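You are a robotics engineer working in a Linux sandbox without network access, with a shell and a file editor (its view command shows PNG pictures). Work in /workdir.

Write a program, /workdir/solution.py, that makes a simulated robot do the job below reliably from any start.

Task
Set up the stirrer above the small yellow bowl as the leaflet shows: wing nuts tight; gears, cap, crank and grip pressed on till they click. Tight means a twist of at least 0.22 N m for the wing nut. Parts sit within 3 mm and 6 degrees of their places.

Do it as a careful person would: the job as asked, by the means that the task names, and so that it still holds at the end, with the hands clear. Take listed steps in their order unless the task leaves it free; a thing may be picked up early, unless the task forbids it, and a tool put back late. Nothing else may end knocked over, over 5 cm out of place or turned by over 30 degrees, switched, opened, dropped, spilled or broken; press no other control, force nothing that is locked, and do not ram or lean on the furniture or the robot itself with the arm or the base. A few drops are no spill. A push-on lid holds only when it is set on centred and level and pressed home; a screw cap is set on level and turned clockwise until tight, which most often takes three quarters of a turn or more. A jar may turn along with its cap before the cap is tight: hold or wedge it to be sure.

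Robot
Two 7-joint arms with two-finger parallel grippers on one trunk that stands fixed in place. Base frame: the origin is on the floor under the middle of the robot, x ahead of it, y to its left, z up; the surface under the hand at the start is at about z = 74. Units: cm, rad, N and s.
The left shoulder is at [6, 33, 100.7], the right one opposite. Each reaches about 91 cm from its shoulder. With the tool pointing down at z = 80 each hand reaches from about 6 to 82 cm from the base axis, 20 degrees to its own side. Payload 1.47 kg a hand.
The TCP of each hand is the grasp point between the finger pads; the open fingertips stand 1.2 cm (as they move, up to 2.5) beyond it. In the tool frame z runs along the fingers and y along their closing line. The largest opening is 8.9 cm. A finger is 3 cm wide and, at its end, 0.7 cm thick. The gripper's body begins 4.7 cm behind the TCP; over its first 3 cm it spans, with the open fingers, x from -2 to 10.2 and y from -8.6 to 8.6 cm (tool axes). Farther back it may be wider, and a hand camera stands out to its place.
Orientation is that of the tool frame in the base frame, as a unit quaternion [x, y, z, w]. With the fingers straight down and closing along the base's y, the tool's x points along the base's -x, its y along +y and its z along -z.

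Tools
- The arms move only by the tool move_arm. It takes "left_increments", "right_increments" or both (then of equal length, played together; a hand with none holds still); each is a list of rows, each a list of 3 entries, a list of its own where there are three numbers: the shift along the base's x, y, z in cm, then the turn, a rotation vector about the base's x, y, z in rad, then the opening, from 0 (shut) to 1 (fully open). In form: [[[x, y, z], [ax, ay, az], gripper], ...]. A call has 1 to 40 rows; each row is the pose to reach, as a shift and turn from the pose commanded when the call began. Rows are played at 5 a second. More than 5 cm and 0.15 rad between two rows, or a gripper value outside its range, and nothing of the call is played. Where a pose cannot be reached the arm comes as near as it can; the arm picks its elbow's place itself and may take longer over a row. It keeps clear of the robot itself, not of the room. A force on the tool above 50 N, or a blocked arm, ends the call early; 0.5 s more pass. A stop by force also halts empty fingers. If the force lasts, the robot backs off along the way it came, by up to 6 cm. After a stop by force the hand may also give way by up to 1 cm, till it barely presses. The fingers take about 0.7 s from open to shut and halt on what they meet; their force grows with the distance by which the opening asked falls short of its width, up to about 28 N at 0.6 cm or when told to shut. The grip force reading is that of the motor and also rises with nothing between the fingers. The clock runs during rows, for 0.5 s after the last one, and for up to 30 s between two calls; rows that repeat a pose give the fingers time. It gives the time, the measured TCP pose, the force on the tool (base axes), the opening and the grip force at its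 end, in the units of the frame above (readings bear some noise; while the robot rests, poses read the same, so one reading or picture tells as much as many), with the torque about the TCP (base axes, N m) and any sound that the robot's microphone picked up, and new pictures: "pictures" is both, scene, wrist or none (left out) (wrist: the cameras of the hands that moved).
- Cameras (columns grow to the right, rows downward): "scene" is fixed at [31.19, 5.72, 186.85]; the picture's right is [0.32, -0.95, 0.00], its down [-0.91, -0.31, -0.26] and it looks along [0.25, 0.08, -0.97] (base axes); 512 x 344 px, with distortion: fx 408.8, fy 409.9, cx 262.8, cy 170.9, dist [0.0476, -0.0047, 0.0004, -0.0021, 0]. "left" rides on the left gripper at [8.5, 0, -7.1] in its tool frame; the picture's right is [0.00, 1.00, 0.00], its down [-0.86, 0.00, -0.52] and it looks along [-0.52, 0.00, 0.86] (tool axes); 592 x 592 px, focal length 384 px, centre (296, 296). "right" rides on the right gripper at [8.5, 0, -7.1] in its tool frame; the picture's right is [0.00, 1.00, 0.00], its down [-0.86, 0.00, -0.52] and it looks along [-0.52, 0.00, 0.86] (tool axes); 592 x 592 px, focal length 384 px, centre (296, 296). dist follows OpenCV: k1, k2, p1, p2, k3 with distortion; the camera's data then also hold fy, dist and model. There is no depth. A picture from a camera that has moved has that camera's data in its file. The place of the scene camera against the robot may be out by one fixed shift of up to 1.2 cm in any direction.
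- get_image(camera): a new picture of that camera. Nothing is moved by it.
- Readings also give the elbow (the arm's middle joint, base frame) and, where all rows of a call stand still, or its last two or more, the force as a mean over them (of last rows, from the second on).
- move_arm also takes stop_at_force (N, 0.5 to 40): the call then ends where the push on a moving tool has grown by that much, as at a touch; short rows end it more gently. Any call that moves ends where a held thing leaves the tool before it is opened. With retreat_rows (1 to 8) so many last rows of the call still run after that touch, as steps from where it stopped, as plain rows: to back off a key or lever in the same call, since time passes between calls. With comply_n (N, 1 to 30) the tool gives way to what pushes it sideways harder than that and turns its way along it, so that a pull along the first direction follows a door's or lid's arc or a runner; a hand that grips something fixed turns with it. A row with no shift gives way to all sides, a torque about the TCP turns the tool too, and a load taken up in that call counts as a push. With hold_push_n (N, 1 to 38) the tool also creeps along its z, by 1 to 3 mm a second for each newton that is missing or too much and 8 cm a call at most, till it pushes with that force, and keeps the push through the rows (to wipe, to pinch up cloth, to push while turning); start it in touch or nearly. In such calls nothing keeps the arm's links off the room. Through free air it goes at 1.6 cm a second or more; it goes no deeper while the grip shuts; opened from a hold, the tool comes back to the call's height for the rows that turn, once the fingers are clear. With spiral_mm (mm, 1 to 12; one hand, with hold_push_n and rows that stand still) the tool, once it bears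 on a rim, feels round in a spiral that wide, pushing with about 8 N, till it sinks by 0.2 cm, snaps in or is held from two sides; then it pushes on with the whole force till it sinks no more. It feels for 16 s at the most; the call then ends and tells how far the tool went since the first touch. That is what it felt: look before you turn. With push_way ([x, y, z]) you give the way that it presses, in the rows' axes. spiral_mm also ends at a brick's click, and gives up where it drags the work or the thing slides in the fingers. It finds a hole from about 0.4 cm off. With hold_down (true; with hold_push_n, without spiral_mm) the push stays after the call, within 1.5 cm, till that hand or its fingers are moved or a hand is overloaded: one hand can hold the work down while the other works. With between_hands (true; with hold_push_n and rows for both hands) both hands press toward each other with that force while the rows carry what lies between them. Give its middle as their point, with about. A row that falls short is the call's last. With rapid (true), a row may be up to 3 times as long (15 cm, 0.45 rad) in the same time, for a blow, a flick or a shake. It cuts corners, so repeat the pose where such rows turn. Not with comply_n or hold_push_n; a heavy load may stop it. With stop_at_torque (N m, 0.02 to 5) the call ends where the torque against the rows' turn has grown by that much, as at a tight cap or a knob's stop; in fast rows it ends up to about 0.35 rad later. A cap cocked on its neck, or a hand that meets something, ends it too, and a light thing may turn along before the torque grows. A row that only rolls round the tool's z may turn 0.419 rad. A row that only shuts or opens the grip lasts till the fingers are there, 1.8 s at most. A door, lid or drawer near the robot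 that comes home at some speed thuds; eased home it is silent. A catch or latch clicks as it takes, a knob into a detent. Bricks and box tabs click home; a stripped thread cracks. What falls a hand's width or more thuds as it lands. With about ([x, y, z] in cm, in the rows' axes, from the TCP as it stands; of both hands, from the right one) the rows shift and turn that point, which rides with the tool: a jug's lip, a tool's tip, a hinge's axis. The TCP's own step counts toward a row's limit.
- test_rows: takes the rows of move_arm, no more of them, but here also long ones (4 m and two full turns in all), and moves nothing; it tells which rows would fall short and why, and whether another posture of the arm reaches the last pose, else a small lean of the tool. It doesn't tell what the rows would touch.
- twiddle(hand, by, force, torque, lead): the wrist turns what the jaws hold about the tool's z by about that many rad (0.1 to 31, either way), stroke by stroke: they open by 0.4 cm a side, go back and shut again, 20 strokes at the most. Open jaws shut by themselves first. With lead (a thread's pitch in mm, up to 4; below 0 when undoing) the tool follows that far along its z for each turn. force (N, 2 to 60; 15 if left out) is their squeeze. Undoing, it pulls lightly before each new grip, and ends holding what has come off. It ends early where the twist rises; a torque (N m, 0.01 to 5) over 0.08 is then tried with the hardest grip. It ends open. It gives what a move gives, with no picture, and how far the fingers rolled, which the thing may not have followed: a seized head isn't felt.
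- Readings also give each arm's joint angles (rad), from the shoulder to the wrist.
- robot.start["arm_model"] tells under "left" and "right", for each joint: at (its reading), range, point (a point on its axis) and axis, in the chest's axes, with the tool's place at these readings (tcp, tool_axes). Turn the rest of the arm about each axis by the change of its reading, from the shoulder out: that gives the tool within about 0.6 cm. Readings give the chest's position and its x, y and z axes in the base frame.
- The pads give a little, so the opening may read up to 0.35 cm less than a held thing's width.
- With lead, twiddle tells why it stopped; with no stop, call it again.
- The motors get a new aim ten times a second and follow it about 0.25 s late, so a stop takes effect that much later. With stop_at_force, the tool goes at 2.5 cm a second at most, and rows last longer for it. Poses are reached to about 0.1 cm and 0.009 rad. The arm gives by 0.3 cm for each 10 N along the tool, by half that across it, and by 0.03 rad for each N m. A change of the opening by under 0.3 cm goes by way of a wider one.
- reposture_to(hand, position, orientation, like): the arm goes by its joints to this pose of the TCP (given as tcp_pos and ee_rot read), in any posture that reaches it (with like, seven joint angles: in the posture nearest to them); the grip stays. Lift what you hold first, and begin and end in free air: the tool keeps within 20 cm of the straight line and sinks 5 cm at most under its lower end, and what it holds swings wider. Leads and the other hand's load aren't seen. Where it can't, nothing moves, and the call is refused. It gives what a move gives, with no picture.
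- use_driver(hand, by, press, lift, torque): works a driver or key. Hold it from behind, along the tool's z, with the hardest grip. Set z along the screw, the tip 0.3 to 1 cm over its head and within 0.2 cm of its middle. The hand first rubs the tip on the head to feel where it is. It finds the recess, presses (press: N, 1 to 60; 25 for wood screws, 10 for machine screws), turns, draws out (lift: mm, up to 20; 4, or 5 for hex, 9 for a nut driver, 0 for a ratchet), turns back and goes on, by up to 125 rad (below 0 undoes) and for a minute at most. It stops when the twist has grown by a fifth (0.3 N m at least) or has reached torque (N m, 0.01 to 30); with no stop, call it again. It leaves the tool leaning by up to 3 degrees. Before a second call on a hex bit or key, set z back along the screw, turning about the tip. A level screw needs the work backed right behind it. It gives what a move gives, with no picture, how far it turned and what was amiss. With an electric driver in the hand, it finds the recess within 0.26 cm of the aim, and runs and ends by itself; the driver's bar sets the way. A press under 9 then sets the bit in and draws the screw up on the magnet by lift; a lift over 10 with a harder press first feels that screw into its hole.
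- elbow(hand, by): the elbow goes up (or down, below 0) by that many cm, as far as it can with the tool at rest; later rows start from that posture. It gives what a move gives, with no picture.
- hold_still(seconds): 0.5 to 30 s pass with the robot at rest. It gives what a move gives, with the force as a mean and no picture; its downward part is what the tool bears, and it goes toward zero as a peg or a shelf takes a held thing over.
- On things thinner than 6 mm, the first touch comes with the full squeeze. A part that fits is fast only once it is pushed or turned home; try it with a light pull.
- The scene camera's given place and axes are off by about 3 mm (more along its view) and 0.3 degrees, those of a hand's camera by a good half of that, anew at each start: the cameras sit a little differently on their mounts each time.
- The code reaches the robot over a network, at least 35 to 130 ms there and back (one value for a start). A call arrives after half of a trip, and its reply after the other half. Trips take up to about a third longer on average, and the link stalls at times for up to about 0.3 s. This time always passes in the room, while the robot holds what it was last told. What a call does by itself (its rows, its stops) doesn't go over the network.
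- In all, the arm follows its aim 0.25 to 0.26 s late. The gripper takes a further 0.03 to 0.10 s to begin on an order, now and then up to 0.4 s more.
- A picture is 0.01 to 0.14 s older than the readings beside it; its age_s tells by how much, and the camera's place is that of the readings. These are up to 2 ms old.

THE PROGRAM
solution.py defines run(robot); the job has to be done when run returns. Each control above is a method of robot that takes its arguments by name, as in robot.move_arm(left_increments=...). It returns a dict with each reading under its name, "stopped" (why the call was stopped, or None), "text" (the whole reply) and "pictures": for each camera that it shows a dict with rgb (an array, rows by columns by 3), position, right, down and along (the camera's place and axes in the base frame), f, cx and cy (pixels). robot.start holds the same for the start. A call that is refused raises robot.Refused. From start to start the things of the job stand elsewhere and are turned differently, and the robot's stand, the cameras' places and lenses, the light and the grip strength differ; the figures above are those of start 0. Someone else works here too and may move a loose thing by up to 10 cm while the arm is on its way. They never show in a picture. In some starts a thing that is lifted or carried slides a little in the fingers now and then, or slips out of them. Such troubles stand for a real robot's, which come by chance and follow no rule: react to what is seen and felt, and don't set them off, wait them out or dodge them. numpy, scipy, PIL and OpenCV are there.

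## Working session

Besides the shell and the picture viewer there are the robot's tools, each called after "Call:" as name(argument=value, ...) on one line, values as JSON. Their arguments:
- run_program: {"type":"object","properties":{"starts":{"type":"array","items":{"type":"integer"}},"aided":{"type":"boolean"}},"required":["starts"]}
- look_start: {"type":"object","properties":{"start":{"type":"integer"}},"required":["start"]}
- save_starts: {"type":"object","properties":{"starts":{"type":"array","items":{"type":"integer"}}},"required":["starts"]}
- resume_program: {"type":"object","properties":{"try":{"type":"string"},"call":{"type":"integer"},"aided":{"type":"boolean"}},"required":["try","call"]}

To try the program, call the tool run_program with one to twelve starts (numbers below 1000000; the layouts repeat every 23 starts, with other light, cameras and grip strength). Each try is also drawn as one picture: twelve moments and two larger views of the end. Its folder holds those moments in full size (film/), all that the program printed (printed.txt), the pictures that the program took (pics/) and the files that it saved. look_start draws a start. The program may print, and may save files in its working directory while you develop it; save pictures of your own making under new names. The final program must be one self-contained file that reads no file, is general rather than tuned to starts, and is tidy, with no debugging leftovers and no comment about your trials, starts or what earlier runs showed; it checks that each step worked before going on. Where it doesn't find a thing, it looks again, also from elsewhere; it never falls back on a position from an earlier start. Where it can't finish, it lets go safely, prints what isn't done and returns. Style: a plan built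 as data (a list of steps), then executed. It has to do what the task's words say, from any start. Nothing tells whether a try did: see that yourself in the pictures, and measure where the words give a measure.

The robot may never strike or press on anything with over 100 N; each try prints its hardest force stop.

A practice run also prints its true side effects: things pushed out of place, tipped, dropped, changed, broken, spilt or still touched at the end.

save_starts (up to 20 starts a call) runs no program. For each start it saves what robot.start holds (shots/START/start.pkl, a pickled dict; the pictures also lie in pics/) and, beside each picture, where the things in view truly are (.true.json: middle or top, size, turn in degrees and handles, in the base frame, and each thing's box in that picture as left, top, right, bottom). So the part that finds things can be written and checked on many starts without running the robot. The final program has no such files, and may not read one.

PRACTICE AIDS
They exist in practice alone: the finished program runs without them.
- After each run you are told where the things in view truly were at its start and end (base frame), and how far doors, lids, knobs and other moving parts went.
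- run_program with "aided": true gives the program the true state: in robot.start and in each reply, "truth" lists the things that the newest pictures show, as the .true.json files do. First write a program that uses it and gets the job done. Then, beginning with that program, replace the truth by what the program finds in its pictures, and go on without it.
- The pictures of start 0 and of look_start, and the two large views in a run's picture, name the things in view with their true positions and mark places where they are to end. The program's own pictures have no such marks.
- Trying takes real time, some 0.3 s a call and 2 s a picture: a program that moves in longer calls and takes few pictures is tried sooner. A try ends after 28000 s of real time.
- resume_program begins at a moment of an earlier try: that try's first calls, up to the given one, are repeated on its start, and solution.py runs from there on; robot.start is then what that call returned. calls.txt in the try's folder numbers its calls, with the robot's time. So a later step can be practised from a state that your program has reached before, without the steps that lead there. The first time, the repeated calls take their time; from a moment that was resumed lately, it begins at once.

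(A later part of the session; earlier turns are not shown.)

```bash
cd /workdir; cat src/40_arm.py src/50_room.py
```

```text
# ---------------------------------------------------------------- the arms

DOWN = frame(rotation=np.diag([-1.0, 1.0, -1.0]))
STILL = [np.zeros(6)]
PARKED = np.array([30, 60, TABLE + 34])     # the left hand's place of rest; the right one's is opposite


def pointing(yaw, pitch=0.0):
    """The tool down, pitched away from its camera, and turned; at yaw 0 the camera is on the -x side."""
    return turn(Z * yaw) @ turn(-Y * pitch) @ DOWN


class Trouble(Exception):
    """A step did not go as planned; it may be tried again."""


class Chain:
    """An arm's kinematics, for many postures at once."""

    def __init__(self, start, name):
        model = start["arm_model"][name]
        axes, origin = np.array(start["chest axes"]).T, np.array(start["chest position"])
        self.zero, self.limits = np.array(model["at"]), np.array(model["range"])
        self.points = np.array(model["point"]) @ axes.T + origin
        self.axes = np.array([unit(axes @ axis) for axis in model["axis"]])
        self.points[6] += self.axes[6] * (self.axes[6] @ (self.points[5] - self.points[6]))
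        self.tool = frame(axes @ model["tcp"] + origin, axes @ np.array(model["tool_axes"]).T)
        self.roll_sense = np.sign(self.axes[6] @ self.tool[:3, 2])
        self.cross = [np.cross(np.eye(3), axis) for axis in self.axes]
        self.side = np.sign(self.points[0, 1])

    def elbow_room(self, joint_points):
        """How much nearer the elbow and the wrist might come to the other arm as it rests, seen from above."""
        shoulder, hand = self.points[0, :2] * (1, -1), PARKED[:2] * (1, -self.side)
        points = joint_points[..., 3:, :2] - shoulder
        along = np.clip(points @ (hand - shoulder) / np.sum((hand - shoulder) ** 2), 0, 1)
        return np.linalg.norm(points - along[..., None] * (hand - shoulder), axis=-1).min(-1) - 21

    def skeletons(self, postures):
        """For each posture a line through the housings from the elbow to the wrist."""
        _, points, axes = self.forward(postures)
        elbow, wrist = points[:, 3], points[:, 5]
        return np.stack([elbow + 7 * axes[:, 3], elbow, wrist + 0.4 * (elbow - wrist), wrist - 7 * axes[:, 5],
                         wrist, points[:, 6]], 1)

    def forward(self, joints):
        """Tool poses, and the place and axis of each joint."""
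        rotation, offset = np.tile(np.eye(3), (len(joints), 1, 1)), np.zeros((len(joints), 3))
        points, axes = [], []
        for point, axis, cross, angle in zip(self.points, self.axes, self.cross, (joints - self.zero).T):
            points.append(rotation @ point + offset)
            axes.append(rotation @ axis)
            angle = angle[:, None, None]
            rotation = rotation @ (np.eye(3) + np.sin(angle) * cross + (1 - np.cos(angle)) * (cross @ cross))
            offset = points[-1] - rotation @ point
        poses = np.tile(np.eye(4), (len(joints), 1, 1))
        poses[:, :3, :3], poses[:, :3, 3] = rotation, offset
        return poses @ self.tool, np.stack(points, 1), np.stack(axes, 1)

    def solve(self, poses, near=None):
        """Joint angles for tool poses (elbow up, or near given angles), and which poses are in reach."""
        poses = np.reshape(poses, (-1, 4, 4))
        rest = np.tile([0, 0.1, 0, 1.9, 0, 1.3, 0], (len(poses), 1))
        wrist = poses[:, :3, 3] - 24.7 * poses[:, :3, 2] - self.points[0]
        rest[:, 0] = np.arctan2(wrist[:, 1], wrist[:, 0]) * self.axes[0, 2]
        if near is None:
            joints = rest.copy()
            left = np.swapaxes(self.forward(joints)[0][:, :3, :3], 1, 2) @ poses[:, :3, :3]
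            joints[:, 6] = self.roll_sense * np.arctan2(left[:, 1, 0] - left[:, 0, 1], left[:, 0, 0] + left[:, 1, 1])
        else:
            joints = np.array(np.broadcast_to(near, rest.shape))
        for count in range(32 if near is None else 16):
            now, points, axes = self.forward(joints)
            spin = Rotation.from_matrix(poses[:, :3, :3] @ np.swapaxes(now[:, :3, :3], 1, 2)).as_rotvec()
            miss = np.c_[(poses - now)[:, :3, 3] / 30, spin]
            columns = np.concatenate([np.cross(axes, now[:, None, :3, 3] - points) / 30, axes], 2)
            jacobian = np.swapaxes(columns, 1, 2)
            step = (rest - joints) * (0.1, 0, 0.4, 0, 0.15, 0, 0) * (near is None and count < 22)
            wanted = miss[..., None] - jacobian @ step[..., None]
            step += (columns @ np.linalg.solve(jacobian @ columns + 1e-3 * np.eye(6), wanted))[..., 0]
            joints += step / np.maximum(1, np.abs(step).max(1, keepdims=True) / 0.35)
            joints[:, :6] = np.clip(joints[:, :6], self.limits[:6, 0] + 0.1, self.limits[:6, 1] - 0.1)
            joints[:, [3, 5]] = np.maximum(joints[:, [3, 5]], (0.6, 0.25))
        if near is None:
            joints[:, 6] = wrap(joints[:, 6])
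        within = (np.linalg.norm(miss, axis=1) < 2e-3) & (np.abs(joints[:, 6]) < self.limits[6, 1] - 0.12)
        return joints, within & (self.elbow_room(points) > 3)


class Arm:
    """One arm with its hand and camera: its readings and its plain moves."""

    def __init__(self, robot, name):
        self.robot, self.name = robot, name
        self.chain = Chain(robot.start, name)
        self.camera_error, self.camera_offset, self.tint = np.eye(4), np.zeros(3), (0.2, -0.33)
        self.held, self.grasp, self.source = None, None, None
        self.shunned, self.snapped, self.bumped = [], False, False
        self.note(robot.start)
        self.opening = self.width
        self.camera_offset = View(robot.start["pictures"][name], self).tool[:3, 3] - self.pose[:3, 3]

    def note(self, reply):
        reading = {key[len(self.name) + 1:]: value for key, value in reply.items() if key.startswith(self.name)}
        self.pose = frame(reading["tcp_pos"], Rotation.from_quat(reading["ee_rot"]).as_matrix())
        self.commanded = self.pose
        self.joints, self.width = np.array(reading["joint angles"]), reading["gripper_width"]
        self.force = np.array(reading.get("mean force", reading["ft_force"]))
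        self.torque = np.array(reading["wrist_torque"])
        self.stopped = reply["stopped"]
        self.snapped |= any(sound in reply["text"].partition("heard:")[2] for sound in ("snap", "click"))
        if self.held:
            self.held.pose = self.pose @ inverse(self.grasp)

    def play(self, steps, opening=None, **options):
        """Plays rows, each a shift and a turn from the commanded pose, with one opening in cm or one for each."""
        openings = np.broadcast_to(self.opening if opening is None else opening, len(steps))
        self.opening, last = openings[-1], moved(self.commanded, steps[-1])
        rows = [[step[:3].tolist(), step[3:].tolist(), float(min(width / FULL_WIDTH, 1))]
                for step, width in zip(steps, openings)]
        self.note(self.robot.move_arm(**{self.name + "_increments": rows}, **options))
        miss = (last - self.pose)[:3, 3]
        if not self.stopped:    # the motors move in steps, so most of a small miss does not last
            self.commanded = frame(0.65 * miss * (np.abs(miss) < 0.2)) @ self.pose

    def follow(self, poses, opening=None, **options):
        self.play([difference(pose, self.commanded) for pose in poses], opening, **options)

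    def glide(self, goal, pace=3.0, opening=None, rest=1, **options):
        """Goes straight to a pose, by at most pace cm a row, easing in and out."""
        step = difference(goal, self.commanded)
        count = int(min(36, max(np.linalg.norm(step[:3]) / pace, np.linalg.norm(step[3:]) / 0.1))) + 1
        shares = np.arange(1, count + 1) / count
        shares -= 0.4 * np.sin(2 * np.pi * shares) / (2 * np.pi)
        self.play(np.outer(np.r_[shares, np.ones(rest)], step), opening, **options)

    def aim(self, goal, **options):
        """Goes to a pose and takes up what is left of the way."""
        self.glide(goal, **options)
        for _ in range(2):
            if not self.stopped and np.linalg.norm(difference(goal, self.pose) * (1, 1, 0.5, 12, 12, 12)) > 0.12:
                self.glide(goal)

    def set_width(self, width):
        self.play(STILL, width)

    def sweep(self, postures):
        """Takes the tool, at an even and moderate speed, along the path that it has in some postures."""
        poses = self.chain.forward(postures)[0]
        steps = np.array([difference(new, old) for old, new in zip(poses, poses[1:])]).reshape(-1, 2, 3)
        ends = np.r_[0, np.cumsum((np.linalg.norm(steps, axis=2) / (4.2, 0.125)).max(1) + 1e-6)]
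        calls = int(ends[-1] / 36) + 1
        rows = np.arange(int(ends[-1] / calls) + 3)
        shares = np.cumsum(np.minimum(np.minimum(rows + 1, len(rows) - rows), 3))
        for call in range(calls):
            along = (call + shares / shares[-1]) * ends[-1] / calls
            poses = self.chain.forward(np.array([np.interp(along, ends, angles) for angles in postures.T]).T)[0]
            self.follow(poses)
            self.check_way()
            if not self.is_at(poses[-1]):
                return

    def swing(self, goal, joints):
        """Goes to a pose by the joints, or else along the tool's path on that way."""
        orientation = Rotation.from_matrix(goal[:3, :3]).as_quat()
        try:
            self.note(self.robot.reposture_to(hand=self.name, position=goal[:3, 3].tolist(),
                                              orientation=orientation.tolist(), like=joints.tolist()))
        except self.robot.Refused:
            self.sweep(np.linspace(self.joints, joints, 30))
        self.check_way()

    def is_at(self, goal):
        return alike(goal, self.pose, 1.2)

    @property
    def slipped(self):
        return bool(self.held) and (self.width < 0.25 or "left the tool" in (self.stopped or ""))

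    def check_way(self):
        """Raises Trouble if the last move was stopped or the load is gone."""
        if self.slipped:
            raise Trouble(f"the {self.held.shape.name} slipped out")
        if self.stopped:
            self.bumped = True
            raise Trouble(f"the {self.name} arm was stopped: {self.stopped}")

    def picture(self):
        return View(self.robot.get_image(camera=self.name)["pictures"][self.name], self)


# ---------------------------------------------------------------- the room

def hand_solids(width):
    return finger_solids(round(width, 1)) + HAND_BODY


class Obstacles:
    """The table and the surfaces of some things."""

    def __init__(self, things):
        self.cloud = np.vstack([np.zeros((0, 3))] + [thing.cloud for thing in things])

    def gap(self, pose, solids, limit=3.0):
        """How far some solids at a pose stay off, up to a limit."""
        points = np.vstack([solid.points for solid in solids])
        local = apply(inverse(pose), self.cloud)
        local = local[((local > points.min(0) - limit) & (local < points.max(0) + limit)).all(1)]
        least = min(limit, apply(pose, points)[:, 2].min() - TABLE)
        for solid in solids:
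            near = local[((local - solid.centre) ** 2).sum(1) < (solid.radius + least) ** 2]
            least = solid.distance(near).min(initial=least)
        return least

    def link_gap(self, skeleton):
        """How far the forearm and the wrist stay off."""
        least = skeleton[:, 2].min() - TABLE
        for a, b in zip(skeleton, skeleton[1:]):
            near = self.cloud[self.cloud[:, 2] > min(a[2], b[2]) - 12] - a
            along = np.clip(near @ (b - a) / ((b - a) @ (b - a)), 0, 1)
            least = np.linalg.norm(near - np.outer(along, b - a), axis=1).min(initial=least)
        return least - 6.0


class Leg:
    """A stretch of an arm's way, and how far the arm, its hand and its load stay off along it."""

    def __init__(self, arm, postures, obstacles):
        poses, points, _ = arm.chain.forward(postures)
        gaps = [min(obstacles.gap(pose, hand_solids(arm.width)), obstacles.link_gap(skeleton), room)
                for pose, skeleton, room in zip(poses, arm.chain.skeletons(postures), arm.chain.elbow_room(points))]
        if arm.held:
            solids = arm.held.shape.solids + arm.held.shape.wires
            gaps = np.minimum(gaps, [obstacles.gap(pose @ inverse(arm.grasp), solids) for pose in poses])
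        self.postures, self.end = postures, poses[-1]
        self.gap, self.loss = min(gaps), min(gaps[0], 2.5) - min(gaps)


NARROW = 1.8            # the gap below which the hand feels its way
TABLE_GRID = corners(np.arange(14, 116, 0.5), np.arange(-90, 120, 0.5), (TABLE,)).reshape(204, 420, 3)


def raised(pose, height):
    return shift(z=height) @ pose


class Room:
    """The two arms, what is known of the things on the table, and the ways between them."""

    def __init__(self, robot):
        self.robot = robot
        self.left, self.right = self.arms = [Arm(robot, name) for name in ("left", "right")]
        self.things, self.base, self.leaflet = [], None, None
        self.wood_votes, self.borders = np.zeros(TABLE_GRID.shape[:2]), None
        self.feet = [Thing(POST, shift(*arm.chain.points[0][:2], TABLE)) for arm in self.arms]
        self.active, self.phantoms = self.right, []

    def obstacles(self, *without):
        held = [arm.held for arm in self.arms]
        return Obstacles(thing for thing in self.things + self.feet if thing not in without and thing not in held)

    def clearance(self, arm, goal, width, *without):
        """How far the empty hand, at some width, stays off on the straight way to a pose."""
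        obstacles, step = self.obstacles(*without), difference(goal, arm.pose)
        return min(obstacles.gap(moved(arm.pose, share * step), hand_solids(width)) for share in np.linspace(0, 1, 5))

    def rise(self, arm, height, *without):
        """Takes the empty hand up and opens it; where there is little room, it feels its way up as it is."""
        goal = raised(arm.pose, height)
        if self.clearance(arm, goal, FULL_WIDTH, *without) > 0.8:
            arm.glide(goal, opening=FULL_WIDTH)
        elif height:
            arm.glide(goal, stop_at_force=6)

    def climb(self, arm, pose, joints, level, obstacles):
        """The Leg from a pose straight up to a level, slanted toward the shoulder or backward if need be."""
        height, legs = level - pose[2, 3], []
        inward, backward = unit((arm.chain.points[0] - pose[:3, 3]) * (1, 1, 0)), -pose[:3, 2] * (1, 1, 0)
        slants = [*np.outer((0, 0.4, 0.8, 1.2), inward), 0.7 * backward, 2 * backward] if height >= 1 else []
        for slant in slants:
            poses = [frame(rise * (Z + slant)) @ pose for rise in np.linspace(0, height, int(height / 1.5) + 2)]
            postures, within = arm.chain.solve(poses, near=joints)
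            if within[-1]:
                legs.append(Leg(arm, postures, obstacles))
                if legs[-1].loss < 0.5:
                    break
        return min(legs, key=lambda leg: leg.loss) if legs else Leg(arm, joints[None], obstacles)

    def way_to(self, arm, goal, joints):
        """The Legs up from here, across, and up from a goal, at the lowest level that leaves room."""
        obstacles, ways = self.obstacles(), []
        for level in min(arm.pose[2, 3], goal[2, 3]) + np.arange(0, 40, 4):
            up = self.climb(arm, arm.pose, arm.joints, level, obstacles)
            down = self.climb(arm, goal, joints, level, obstacles)
            first, last = up.postures[-1], down.postures[-1]
            across = Leg(arm, np.linspace(first, last, int(np.abs(last - first) @ ((20,) * 6 + (6,))) + 2), obstacles)
            ways.append((max(up.loss - 0.5, down.loss - 0.5, 2.8 - across.gap), up, across, down))
            if ways[-1][0] <= 0:
                break
        return min(ways, key=lambda way: way[0])[1:]

    def travel(self, arm, goal, joints, slim=3.0):
        """Takes the hand to a pose, over whatever stands in the way; if empty, it closes to a slim width where need be."""
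        self.use(arm)
        up, across, down = self.way_to(arm, goal, joints)
        self.trace(f"way {up.gap:.1f} {across.gap:.1f} {down.gap:.1f}" * bool(min(up.gap, across.gap, down.gap) < NARROW))
        if not arm.held and down.gap < NARROW and arm.width > slim + 0.5 and self.clearance(arm, arm.pose, slim) > 0.5:
            arm.set_width(slim)
            up, across, down = self.way_to(arm, goal, joints)
        if up.gap < -0.2 and up.loss > 0.7 or across.gap < 1 or down.gap < 0:
            raise Trouble("there is no clear way")
        self.traverse(arm, up, up.end)
        if arm.held:
            arm.sweep(across.postures)
        if not (arm.held and arm.is_at(down.end)):
            arm.swing(down.end, down.postures[-1])
        self.traverse(arm, down, goal)
        if not arm.is_at(goal):
            raise Trouble(f"the {arm.name} arm falls short")
        if not arm.held and arm.width < FULL_WIDTH - 0.5:
            self.rise(arm, 0)

    @staticmethod
    def traverse(arm, leg, goal):
        """Goes straight along a Leg to a pose at one of its ends; feels its way if it is narrow, or after a bump."""
        if len(leg.postures) > 1:
            arm.glide(goal, **({"stop_at_force": 7} if leg.gap < NARROW or arm.bumped else {}))
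            arm.check_way()

    def use(self, arm):
        """Makes room for an arm by parking the other."""
        previous, self.active = self.active, arm
        if previous is not arm:
            self.active = previous
            self.park(previous)
            self.active = arm

    def park(self, arm):
        pose = frame(PARKED * (1, arm.chain.side, 1)) @ pointing(np.pi + 0.8 * arm.chain.side)
        self.travel(arm, pose, arm.chain.solve(pose)[0][0])

    def look(self, arm, target, distance, yaw=None, pitch=-0.4, floor=TABLE):
        """A picture of a point from about that far, if the arm can take one."""
        options = list(itertools.product(np.arange(12) * np.pi / 6, (-0.5, -0.3, -0.1, 0.1), (0, 4, 8)))
        poses = [frame(target) @ pointing(y, p) @ frame(-MOUNT[:3, 3] - MOUNT[:3, 2] * (distance + more))
                 for y, p, more in options]
        postures, within = arm.chain.solve(poses)
        costs = [(0.3 * abs(joints[6] - arm.joints[6]) if yaw is None else abs(wrap(y - yaw)))
                 + 3 * abs(p - pitch) + 0.05 * more for (y, p, more), joints in zip(options, postures)]
        obstacles = self.obstacles()
        for k in np.argsort(costs):
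            if within[k] and poses[k][2, 3] >= floor and Leg(arm, postures[[k]], obstacles).gap > 2.9:
                self.travel(arm, poses[k], postures[k])
                return arm.picture()
        return None

    def nearest_arm(self, point):
        return min(self.arms, key=lambda arm: np.linalg.norm(arm.chain.points[0] - point))

    def learn_tints(self, views):
        """Takes each camera's colour cast from the bare wood on both sides of the base."""
        wood = self.base.pose[:3, 3] + corners(np.arange(-14, 8), np.r_[-42:-17, 18:43], (0,))
        for arm in {view.arm for view in views}:
            arm.tint = np.median(np.vstack([view.sample(view.tones, view.project(wood)[None])[0, view.shows(wood, self.things), :2]
                                            for view in views if view.arm is arm]), 0)

    def chart_table(self, views):
        """Adds what some views show of the table's wood, and outlines the table anew."""
        for view in views:
            votes = np.pad((2.0 * view.colours["wood"] - view.unblocked)[2:-2, 2:-2], 2)
            self.wood_votes += view.sample(votes, view.project(TABLE_GRID))
        wood = cv2.morphologyEx((self.wood_votes > 0).astype(np.uint8), cv2.MORPH_OPEN, np.ones((5, 5), np.uint8))
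        _, labels = cv2.connectedComponents(wood, connectivity=4)
        near = np.bincount(labels[np.linalg.norm(TABLE_GRID - self.base.pose[:3, 3], axis=-1) < 28])
        table = np.isin(labels, np.flatnonzero(near > 0.2 * near[1:].max())) & (labels > 0)
        self.borders = ConvexHull(TABLE_GRID[table][:, :2]).equations

    def spots(self):
        """Where a loose part may lie: on the table, but not behind the leaflet's face, or on a flat thing."""
        spots = TABLE_GRID.reshape(-1, 3)
        ahead, aside, _ = apply(inverse(self.leaflet.pose), spots).T
        spots = [spots[(inset(spots, self.borders) > 0.3) & ((ahead < 0) | (np.abs(aside) > 21))]]
        for thing in self.things:
            if thing.shape.floor:
                length, width, height = thing.shape.floor
                spots.append(apply(thing.pose, corners(np.arange(-length, length, 0.5), np.arange(-width, width, 0.5), (height,))))
        spots = np.vstack(spots)
        for phantom in self.phantoms:
            spots = spots[np.linalg.norm((spots - phantom)[:, :2], axis=1) > 2.5]
        return spots

    def find_base(self):
        """Looks for the stirrer's base from high up, at one part of the table after another; returns the view of it."""
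        for x, y in (55, 20), (55, -15), (55, 50), (70, 20):
            view = self.look(self.left if y > 0 else self.right, (x, y, TABLE), 48, 0.5, -0.3, TABLE + 30)
            self.base = view and find_large(BASE, [view], (x, y), (25, 25))
            self.trace(f"base {edge_match([self.base], [view]):.2f}")
            if view and edge_match([self.base], [view]) > 0.25:
                return view
        raise Trouble("the base is not in sight")

    def survey(self):
        """Looks over the table, and finds the things on it and the cameras' errors."""
        for arm in self.arms:
            arm.glide(raised(arm.pose, TABLE + 36 - arm.pose[2, 3]), rest=0)
        self.things = []
        views, self.things = [self.find_base()], [self.base]
        middle = self.base.pose[:3, 3]
        for x, y, yaw, pitch in SURVEY:
            arm = self.left if y > 0 else self.right
            views.append(self.look(arm, middle + (x, y, 0), 40, yaw, pitch, TABLE + 30))
        views = [view for view in views if view]
        fit([], views, (), (16, 12, 8, 5, 3, 2), arms=self.arms)
        fit([self.base], views, (), (8, 5, 4, 3, 2, 2))
        if self.base.pose[1, 0] < 0:
            self.base.pose = self.base.pose @ turn(Z * np.pi)
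        for shape, offset, span, yaws in LARGE:
            self.things.append(find_large(shape, views, middle[:2] + offset, span, self.things, yaws))
        self.leaflet = self.things[1]
        self.learn_tints(views)
        self.chart_table(views)
        wanted = [shape for shape in LOOSE for _ in range(shape.count)]
        self.things += find_small(wanted, views, self.things, self.spots())
        fit(self.things, views, self.things, (4, 3, 2, 2), arms=self.arms)
        self.trace("survey", views)
        return True

    def two_looks(self, spot):
        """Pictures of a spot from two sides."""
        for arm in self.active, self.nearest_arm(spot):
            first = np.linalg.norm(arm.chain.points[0] - spot) < 80 and self.look(arm, spot, 32, floor=TABLE + 20)
            if first:
                second = self.look(arm, spot, 32, yaw_of(arm.pose @ DOWN) + 1.6, floor=TABLE + 20)
                return [first, second] if second else [first]
        return []

    def find_near(self, shape, spot):
        """Looks for a thing round a spot; returns it, or None."""
        views = self.two_looks(np.r_[spot[:2], TABLE])
        self.trace("search", views)
        if not views:
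            return None
        self.chart_table(views)
        if shape.colour:
            return next(iter(find_small([shape], views, self.things, self.spots())), None)
        thing = find_large(shape, views, spot[:2], (16, 16), self.things)
        thing.merit = match(thing, views, self.things)
        return thing if thing.merit > 0.3 else None

    def search(self, shape, spots):
        """Looks for a missing thing round one spot after another, till it is sure of it."""
        best = None
        for spot in spots:
            thing = self.find_near(shape, spot)
            if thing and (not best or thing.merit > best.merit):
                best = thing
            if best and best.merit > SURE:
                break
        self.things += [best] if best else []
        return best

    def search_table(self, shape):
        side = -1 if shape in (BOWL, WHITE, RED) else 1
        self.search(shape, [self.base.pose[:3, 3] + (x, side * y, 0) for x, y in SEARCH])


SEARCH = ((-10, -25), (15, -25), (15, -50), (-10, -50), (-16, 0), (14, 4), (15, 30), (-10, 30), (5, 52))
SURVEY = ((-12, 2, QUARTER, -0.3), (12, 10, np.pi, -0.5), (14, 38, np.pi, -0.5), (-10, 36, -QUARTER, -0.3),
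          (-14, -44, -QUARTER, -0.3), (12, -44, np.pi, -0.5), (12, -18, np.pi, -0.5), (-14, -18, QUARTER, -0.3))
LARGE = ((LEAFLET, (18, 0), (14, 14), np.arange(-0.2, 0.21, 0.02)), (BOWL, (-8, 30), (25, 30), None),
         (BRIDGE, (0, 0), (35, 25), None), (RACK, (5, 30), (16, 16), None), (STRIP, (0, -32), (16, 16), None))
```

```bash
cd /workdir; cat src/60_grasps.py src/80_plan.py
```

```text
# ---------------------------------------------------------------- choosing grasps

TILTS = [0.0] + [side * tilt for tilt in (0.2, 0.4, 0.6, 0.8, 1.0, 1.25, 1.5, 1.8, 2.05, 2.3, 2.7) for side in (1, -1)] + [np.pi]
STYLES = [(tilt, 0.0) for tilt in TILTS]        # the tilts of the fingers, each with how far they stay back
ODD_STYLES = ([(tilt, 0.0) for tilt in np.arange(-2.7, 2.71, 0.06)],
              *([(tilt, back) for tilt in TILTS] for back in (0.4, 0.8, 1.2)))
HOVER = 9.0


def spins(period):
    return [turn(Z * angle) for angle in np.arange(0, 2 * np.pi - 0.01, period or np.pi / 12)]


def steepness(pose):
    """The angle between the fingers and the plumb line."""
    return math.acos(np.clip(-pose[2, 2], -1, 1))


def levelled(thing):
    """The pose of a thing; if it is round and lies, rolled so that its y is level."""
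    axis = thing.pose[:3, 2]
    if thing.shape.period or abs(axis[2]) > 0.99:
        return thing.pose
    across = unit(np.cross(Z, axis))
    return frame(thing.pose[:3, 3], np.array([np.cross(across, axis), across, axis]).T)


def grasp_on(hold, tilt):
    """The tool's pose, in a thing's frame, at which the pads' lowest corner meets the hold's low end."""
    rise = 1.5 * (abs(math.cos(tilt)) + abs(math.sin(tilt)))
    return hold.pose @ shift(z=rise) @ pointing(0, tilt) @ shift(z=1.5 - tip_reach(hold.width))


def off_table(pose, width):
    """A tool pose, lifted in the plane of the pads as far as the fingertips need."""
    fingers = finger_solids(round(width, 1)) + finger_solids(round(min(width + 1.4, FULL_WIDTH), 1))
    lowest = min(apply(pose, solid.points)[:, 2].min() for solid in fingers)
    upward = Z - pose[2, 1] * pose[:3, 1]
    return frame(upward / upward[2] * max(TABLE + 0.2 - lowest, 0)) @ pose


def bite(hold, grasp):
    """How long a piece of the hold lies between the pads."""
    line = apply(inverse(grasp) @ hold.pose, np.outer(np.linspace(0, hold.length, 40), Z))
    depth = tip_reach(hold.width) - line[:, 2]
    return hold.length * np.mean((np.abs(line[:, 0]) < 1.5) & (depth > -0.01) & (depth < 4))


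@dataclass
class Reach:
    """One way for a hand to come to a thing or to a place."""

    cost: float
    pose: np.ndarray
    hover: np.ndarray
    joints: np.ndarray
    opening: float
    spin: np.ndarray        # the move that shows no change in the thing and that this way takes for granted


def awkwardness(arm, pose):
    """The cost of a tool pose: for leaning, for reaching across, and for being like one that failed."""
    across = max(-pose[1, 3] * arm.chain.side - 15, 0)
    failures = sum(alike(pose, failed, 4) for failed in arm.shunned)
    return steepness(pose) ** 2 + 3 * pose[2, 1] ** 2 + 0.002 * across ** 2 + 0.7 * failures


def openings_for(width):
    """The openings with which the fingers may pass a thing's width, the best first."""
    return [min(width + spare, FULL_WIDTH) for spare in (2.0, 1.4, 0.8)]


def best_reach(arm, options, openings, around, everything):
    """The best Reach among options of (spin, poses from the innermost to the hover), or None."""
    body = np.vstack([solid.points for solid in HAND_BODY])
    options = [(spin, poses) for spin, poses in options if np.linalg.norm(poses[0][:3, 3] - arm.chain.points[0]) < 92
               and apply(poses[0], body)[:, 2].min() > TABLE]
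    if not options:
        return None
    inner, within = arm.chain.solve([poses[0] for _, poses in options])
    options, inner = list(itertools.compress(options, within)), inner[within]
    if not options:
        return None
    outer, within = arm.chain.solve([poses[-1] for _, poses in options], near=inner)
    within &= np.maximum(np.abs(inner[:, 6]), np.abs(outer[:, 6])) < 2.75
    costs = ([awkwardness(arm, poses[0]) for _, poses in options] + 0.04 * np.abs(outer - arm.joints).max(1)
             + 0.03 * np.abs(outer[:, 6]) + 0.1 * inner[:, 4] ** 2
             + np.maximum(1 - np.minimum(inner[:, 3], outer[:, 3]), 0))
    best = None
    for k in sorted(np.flatnonzero(within), key=lambda k: costs[k]):
        if best and best.cost <= costs[k]:
            break
        spin, poses = options[k]
        if min(map(everything.link_gap, arm.chain.skeletons(np.array([inner[k], outer[k]])))) < 1:
            continue
        path = poses + [raised(poses[-1], height) for height in (2.5, 5, 8) if steepness(poses[-1]) > 0.3]
        for opening in openings:
            if everything.gap(poses[0], hand_solids(opening), 0.1) < 0.08:
                continue
            gap = min(around.gap(raised(pose, 0.8), hand_solids(opening), 1.0) for pose in path)
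            cost = costs[k] + 1.5 * (1 - gap) ** 2 + 0.15 * (openings[0] - opening) ** 2
            if gap > 0.15 and (not best or cost < best.cost):
                best = Reach(cost, poses[0], poses[-1], outer[k], opening, spin)
            if gap > 0.9:
                break
    return best


@dataclass
class Place:
    """Where a thing is to go, and how it gets there from above."""

    pose: np.ndarray
    period: float           # the turns about its z that are as good; 0 for any
    depth: float = 0.0      # how far it sinks after its first possible touch
    drop: float = 0.0       # how far above its seat it may be let go
    tilt: float = 3.0       # the greatest angle of the fingers to its z
    steady: bool = True     # whether it stays as it is let go


@dataclass
class Pick:
    """One way for an arm to take a thing."""

    arm: Arm
    hold: Hold
    grasp: np.ndarray       # the tool's pose in the thing's frame
    reach: Reach

    @property
    def cost(self):
        return self.reach.cost + self.hold.cost


def pick_at(arm, thing, hold, tilt, short, around):
    """The best Pick by one arm at one hold and tilt, with the fingers so far short of their full depth; or None."""
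    pose, moves, options = levelled(thing), spins(thing.shape.period), []
    if thing.shape.flip is not None:
        moves += [thing.shape.flip @ spin for spin in moves]
    for spin in moves:
        tool = pose @ spin @ grasp_on(hold, tilt) @ shift(z=-short)
        if steepness(tool) < 1.15 and abs(tool[2, 1]) < 0.56 + 0.25 * abs(hold.pose[2, 1]):
            tool = off_table(tool, hold.width)
            if bite(hold, inverse(pose @ spin) @ tool) > min(0.6 * hold.length, 1.2):
                options.append((spin, [tool @ shift(z=-back) for back in (0, 2, 5, HOVER)]))
    everything = Obstacles([thing])
    if options and everything.gap(options[0][1][0], finger_solids(round(hold.width + 0.5, 1)), 0.1) < -0.1:
        return None
    everything.cloud = np.vstack([everything.cloud, around.cloud])
    reach = best_reach(arm, options, openings_for(hold.width), around, everything)
    return reach and Pick(arm, hold, inverse(pose @ reach.spin) @ reach.pose, reach)


def picks(arms, thing, around, most_tilt=np.pi, most_cost=np.inf, styles=STYLES):
    """The ways to take a thing, the straightest first."""
    for (tilt, short), hold, arm in itertools.product(styles, thing.shape.holds, arms):
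        pick = abs(tilt) <= most_tilt and hold.cost < most_cost and pick_at(arm, thing, hold, tilt, short, around)
        if pick:
            yield pick


def reach_place(arm, place, width, grasp, around):
    heights = np.linspace(place.drop, place.depth + 4.5, 4)
    tools = [(spin, place.pose @ spin @ grasp) for spin in spins(place.period)]
    options = [(spin, [raised(tool, height) for height in heights]) for spin, tool in tools if steepness(tool) < 1.65]
    return best_reach(arm, options, openings_for(width), around, around)


def best_pick(candidates, place, around, good=0.0):
    """The Pick that brings a thing to a place at the least cost, or at a good one, with that cost."""
    least, best = np.inf, None
    for pick in candidates:
        lean = steepness(place.pose @ pick.grasp) ** 2 if place.pose[2, 2] > 0.99 else 0.0
        if least < lean + 0.3 or least < good:
            break
        put = pick.cost + lean < least and reach_place(pick.arm, place, pick.hold.width, pick.grasp, around)
        if put and pick.cost + put.cost < least:
            least, best = pick.cost + put.cost, pick
    return least, best


def slides(thing, around, borders):
    """Level shifts that bring a thing more into the open without its meeting anything, the best first."""
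    solids, cloud, found = thing.shape.solids + thing.shape.wires, thing.cloud, []
    trees = [cKDTree(around.cloud[around.cloud[:, 2] > level + 0.4] * (1, 1, 0.3)) for level in (cloud[:, 2].min(), TABLE)]
    for yaw in np.arange(16) * np.pi / 8:
        steps = np.outer(np.arange(15), turn(Z * yaw)[:3, 0])
        gaps = np.array([around.gap(frame(step + 0.4 * Z) @ thing.pose, solids, 0.1) for step in steps])
        free = np.cumprod(gaps > gaps[0] - 0.1) * [inset(cloud + step, borders).min() > 4 for step in steps]
        rooms = [sum(min(tree.query((cloud + step) * (1, 1, 0.3))[0].min(), 5) for tree in trees) for step in steps]
        found += [(0.1 * k - rooms[k], steps[k]) for k in (3, 5, 7, 10, 14) if free[k] and rooms[k] > min(rooms[0] + 0.8, 9)]
    return [step for _, step in sorted(found, key=lambda slide: slide[0])]


def reach_behind(arm, thing, step, around):
    """The best Reach from which the fingertips push a thing along a level step, or None."""
    way, cloud, options = unit(step), thing.cloud, []
    fingertips = np.vstack([solid.points for solid in finger_solids(0.0)[:2]])
    for quarters, pitch in itertools.product(range(4), (0, 0.4, -0.4, 0.8, -0.8, 1.1, -1.1)):
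        tool = pointing(math.atan2(way[1], way[0]) + quarters * QUARTER, pitch)
        tool = frame(cloud.mean(0) - apply(tool, fingertips).mean(0)) @ tool
        points = apply(tool, fingertips)
        tool = frame(way * ((cloud @ way).min() - (points @ way).max() - 0.6)
                     + Z * (cloud[:, 2].min() - points[:, 2].min() + 0.3)) @ tool
        path = [frame(share * step - 0.5 * Z) @ tool for share in (0.25, 0.5, 0.75, 1)]
        options.append((np.eye(4), [tool, *path, tool @ shift(z=-4), tool @ shift(z=-HOVER)]))
    everything = Obstacles([thing])
    everything.cloud = np.vstack([everything.cloud, around.cloud])
    return best_reach(arm, options, (0.0,), around, everything)


def reach_high_side(arm, gear, around):
    """A Reach from which the shut fingertips press on a leaning gear, as near its highest point as they can; or None."""
    for aside in 0, 0.4, -0.4, 0.8, -0.8, 1.2, -1.2:
        spot = gear.pose @ turn(Z * (math.atan2(gear.pose[2, 1], gear.pose[2, 0]) + aside)) @ shift(2.65, 0, 1.2)
        tools = [spot @ turn(Y * roll) @ shift(x=-1.4 * roll) @ pointing(side * QUARTER, pitch)
                 @ shift(-1.5 * np.sign(pitch), 0, -tip_reach(0))
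                 for roll, side, pitch in itertools.product((0, 0.5), (1, -1), TILTS[:9])]
        options = [(np.eye(4), [tool @ shift(z=-back) for back in (0, 2, 4, 6)]) for tool in tools]
        reach = best_reach(arm, options, (0.0,), around, around)
        if reach:
            return reach
    return None


def make_plan():
    """The leaflet's steps in their order; x runs along the base toward the robot's left."""
    sides = (("left", ROD_SPREAD), ("right", -ROD_SPREAD))
    clamps, beaters = {"straight rim clamps": Worker.check_clamps}, {"upright beaters": Worker.check_beaters}
    plan, level = [Step("bowl", BOWL, "base", shift(z=PLATE_TOP), 1.5, enough=0.28)], PLATE_TOP
    for shape, height in ((PILLAR, 8.15), (CLAMP, 1.0), (SPACER, 2.2)):
        plan += [Step(f"{side} {shape.name}", shape, "base", shift(x, 0, level) @ turn(Z * np.pi * (x > 0)),
                      ROD_TOP - level, stop=1.0 if shape is PILLAR else 0.0, enough=1.6) for side, x in sides]
        level += height
    plan.append(Step("bridge", BRIDGE, "base", shift(z=level), ROD_TOP - level, enough=0.9, checks=clamps))
    level += 1.2
    plan += [Step(f"{side} wing nut", NUT, "base", shift(x, 0, level), ROD_TOP - level, "screw", 0.9,
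                  checks=clamps if side == "right" else {}) for side, x in sides]
    return plan + [
        Step("white beater", WHITE, "bridge", shift(BEATER_SPREAD, 0, 1.2), 11.1, stop=0.2, enough=1.65),
        Step("red beater", RED, "bridge", shift(-BEATER_SPREAD, 0, 1.2), 11.1, stop=0.2, enough=1.65),
        Step("left gear", GEAR, "white beater", shift(z=1.4), 2.98, "press", 0.5, checks=beaters),
        Step("right gear", GEAR, "red beater", shift(z=1.4), 3.88, "press", 0.5, checks=beaters),
        Step("cap", CAP, "white beater", shift(z=3.4), 0.98, "press", 0.5, checks=beaters),
        Step("crank", CRANK, "red beater", shift(z=3.4) @ turn(Z * np.pi), 1.88, "press", 0.5, checks=beaters),
        Step("grip", GRIP, "crank", shift(CRANK_THROW, 0, 2.8), 1.53, "press", 0.5,
             checks={**beaters, "crank's turn": Worker.check_crank})]


def run(robot):
    plan = make_plan()
    worker = Worker(robot, plan)
    if worker.prepare():
        for _ in range(2 * len(plan)):
            step = worker.next_step()
            if not step or not worker.perform(step):
                break
    worker.withdraw()
    left = [step.name for step in plan if step.name not in worker.mounted]
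    left += [name for name, passed in worker.checked.items() if not passed]
    print("not done: " + ", ".join(left) if left else "the stirrer is set up")
```

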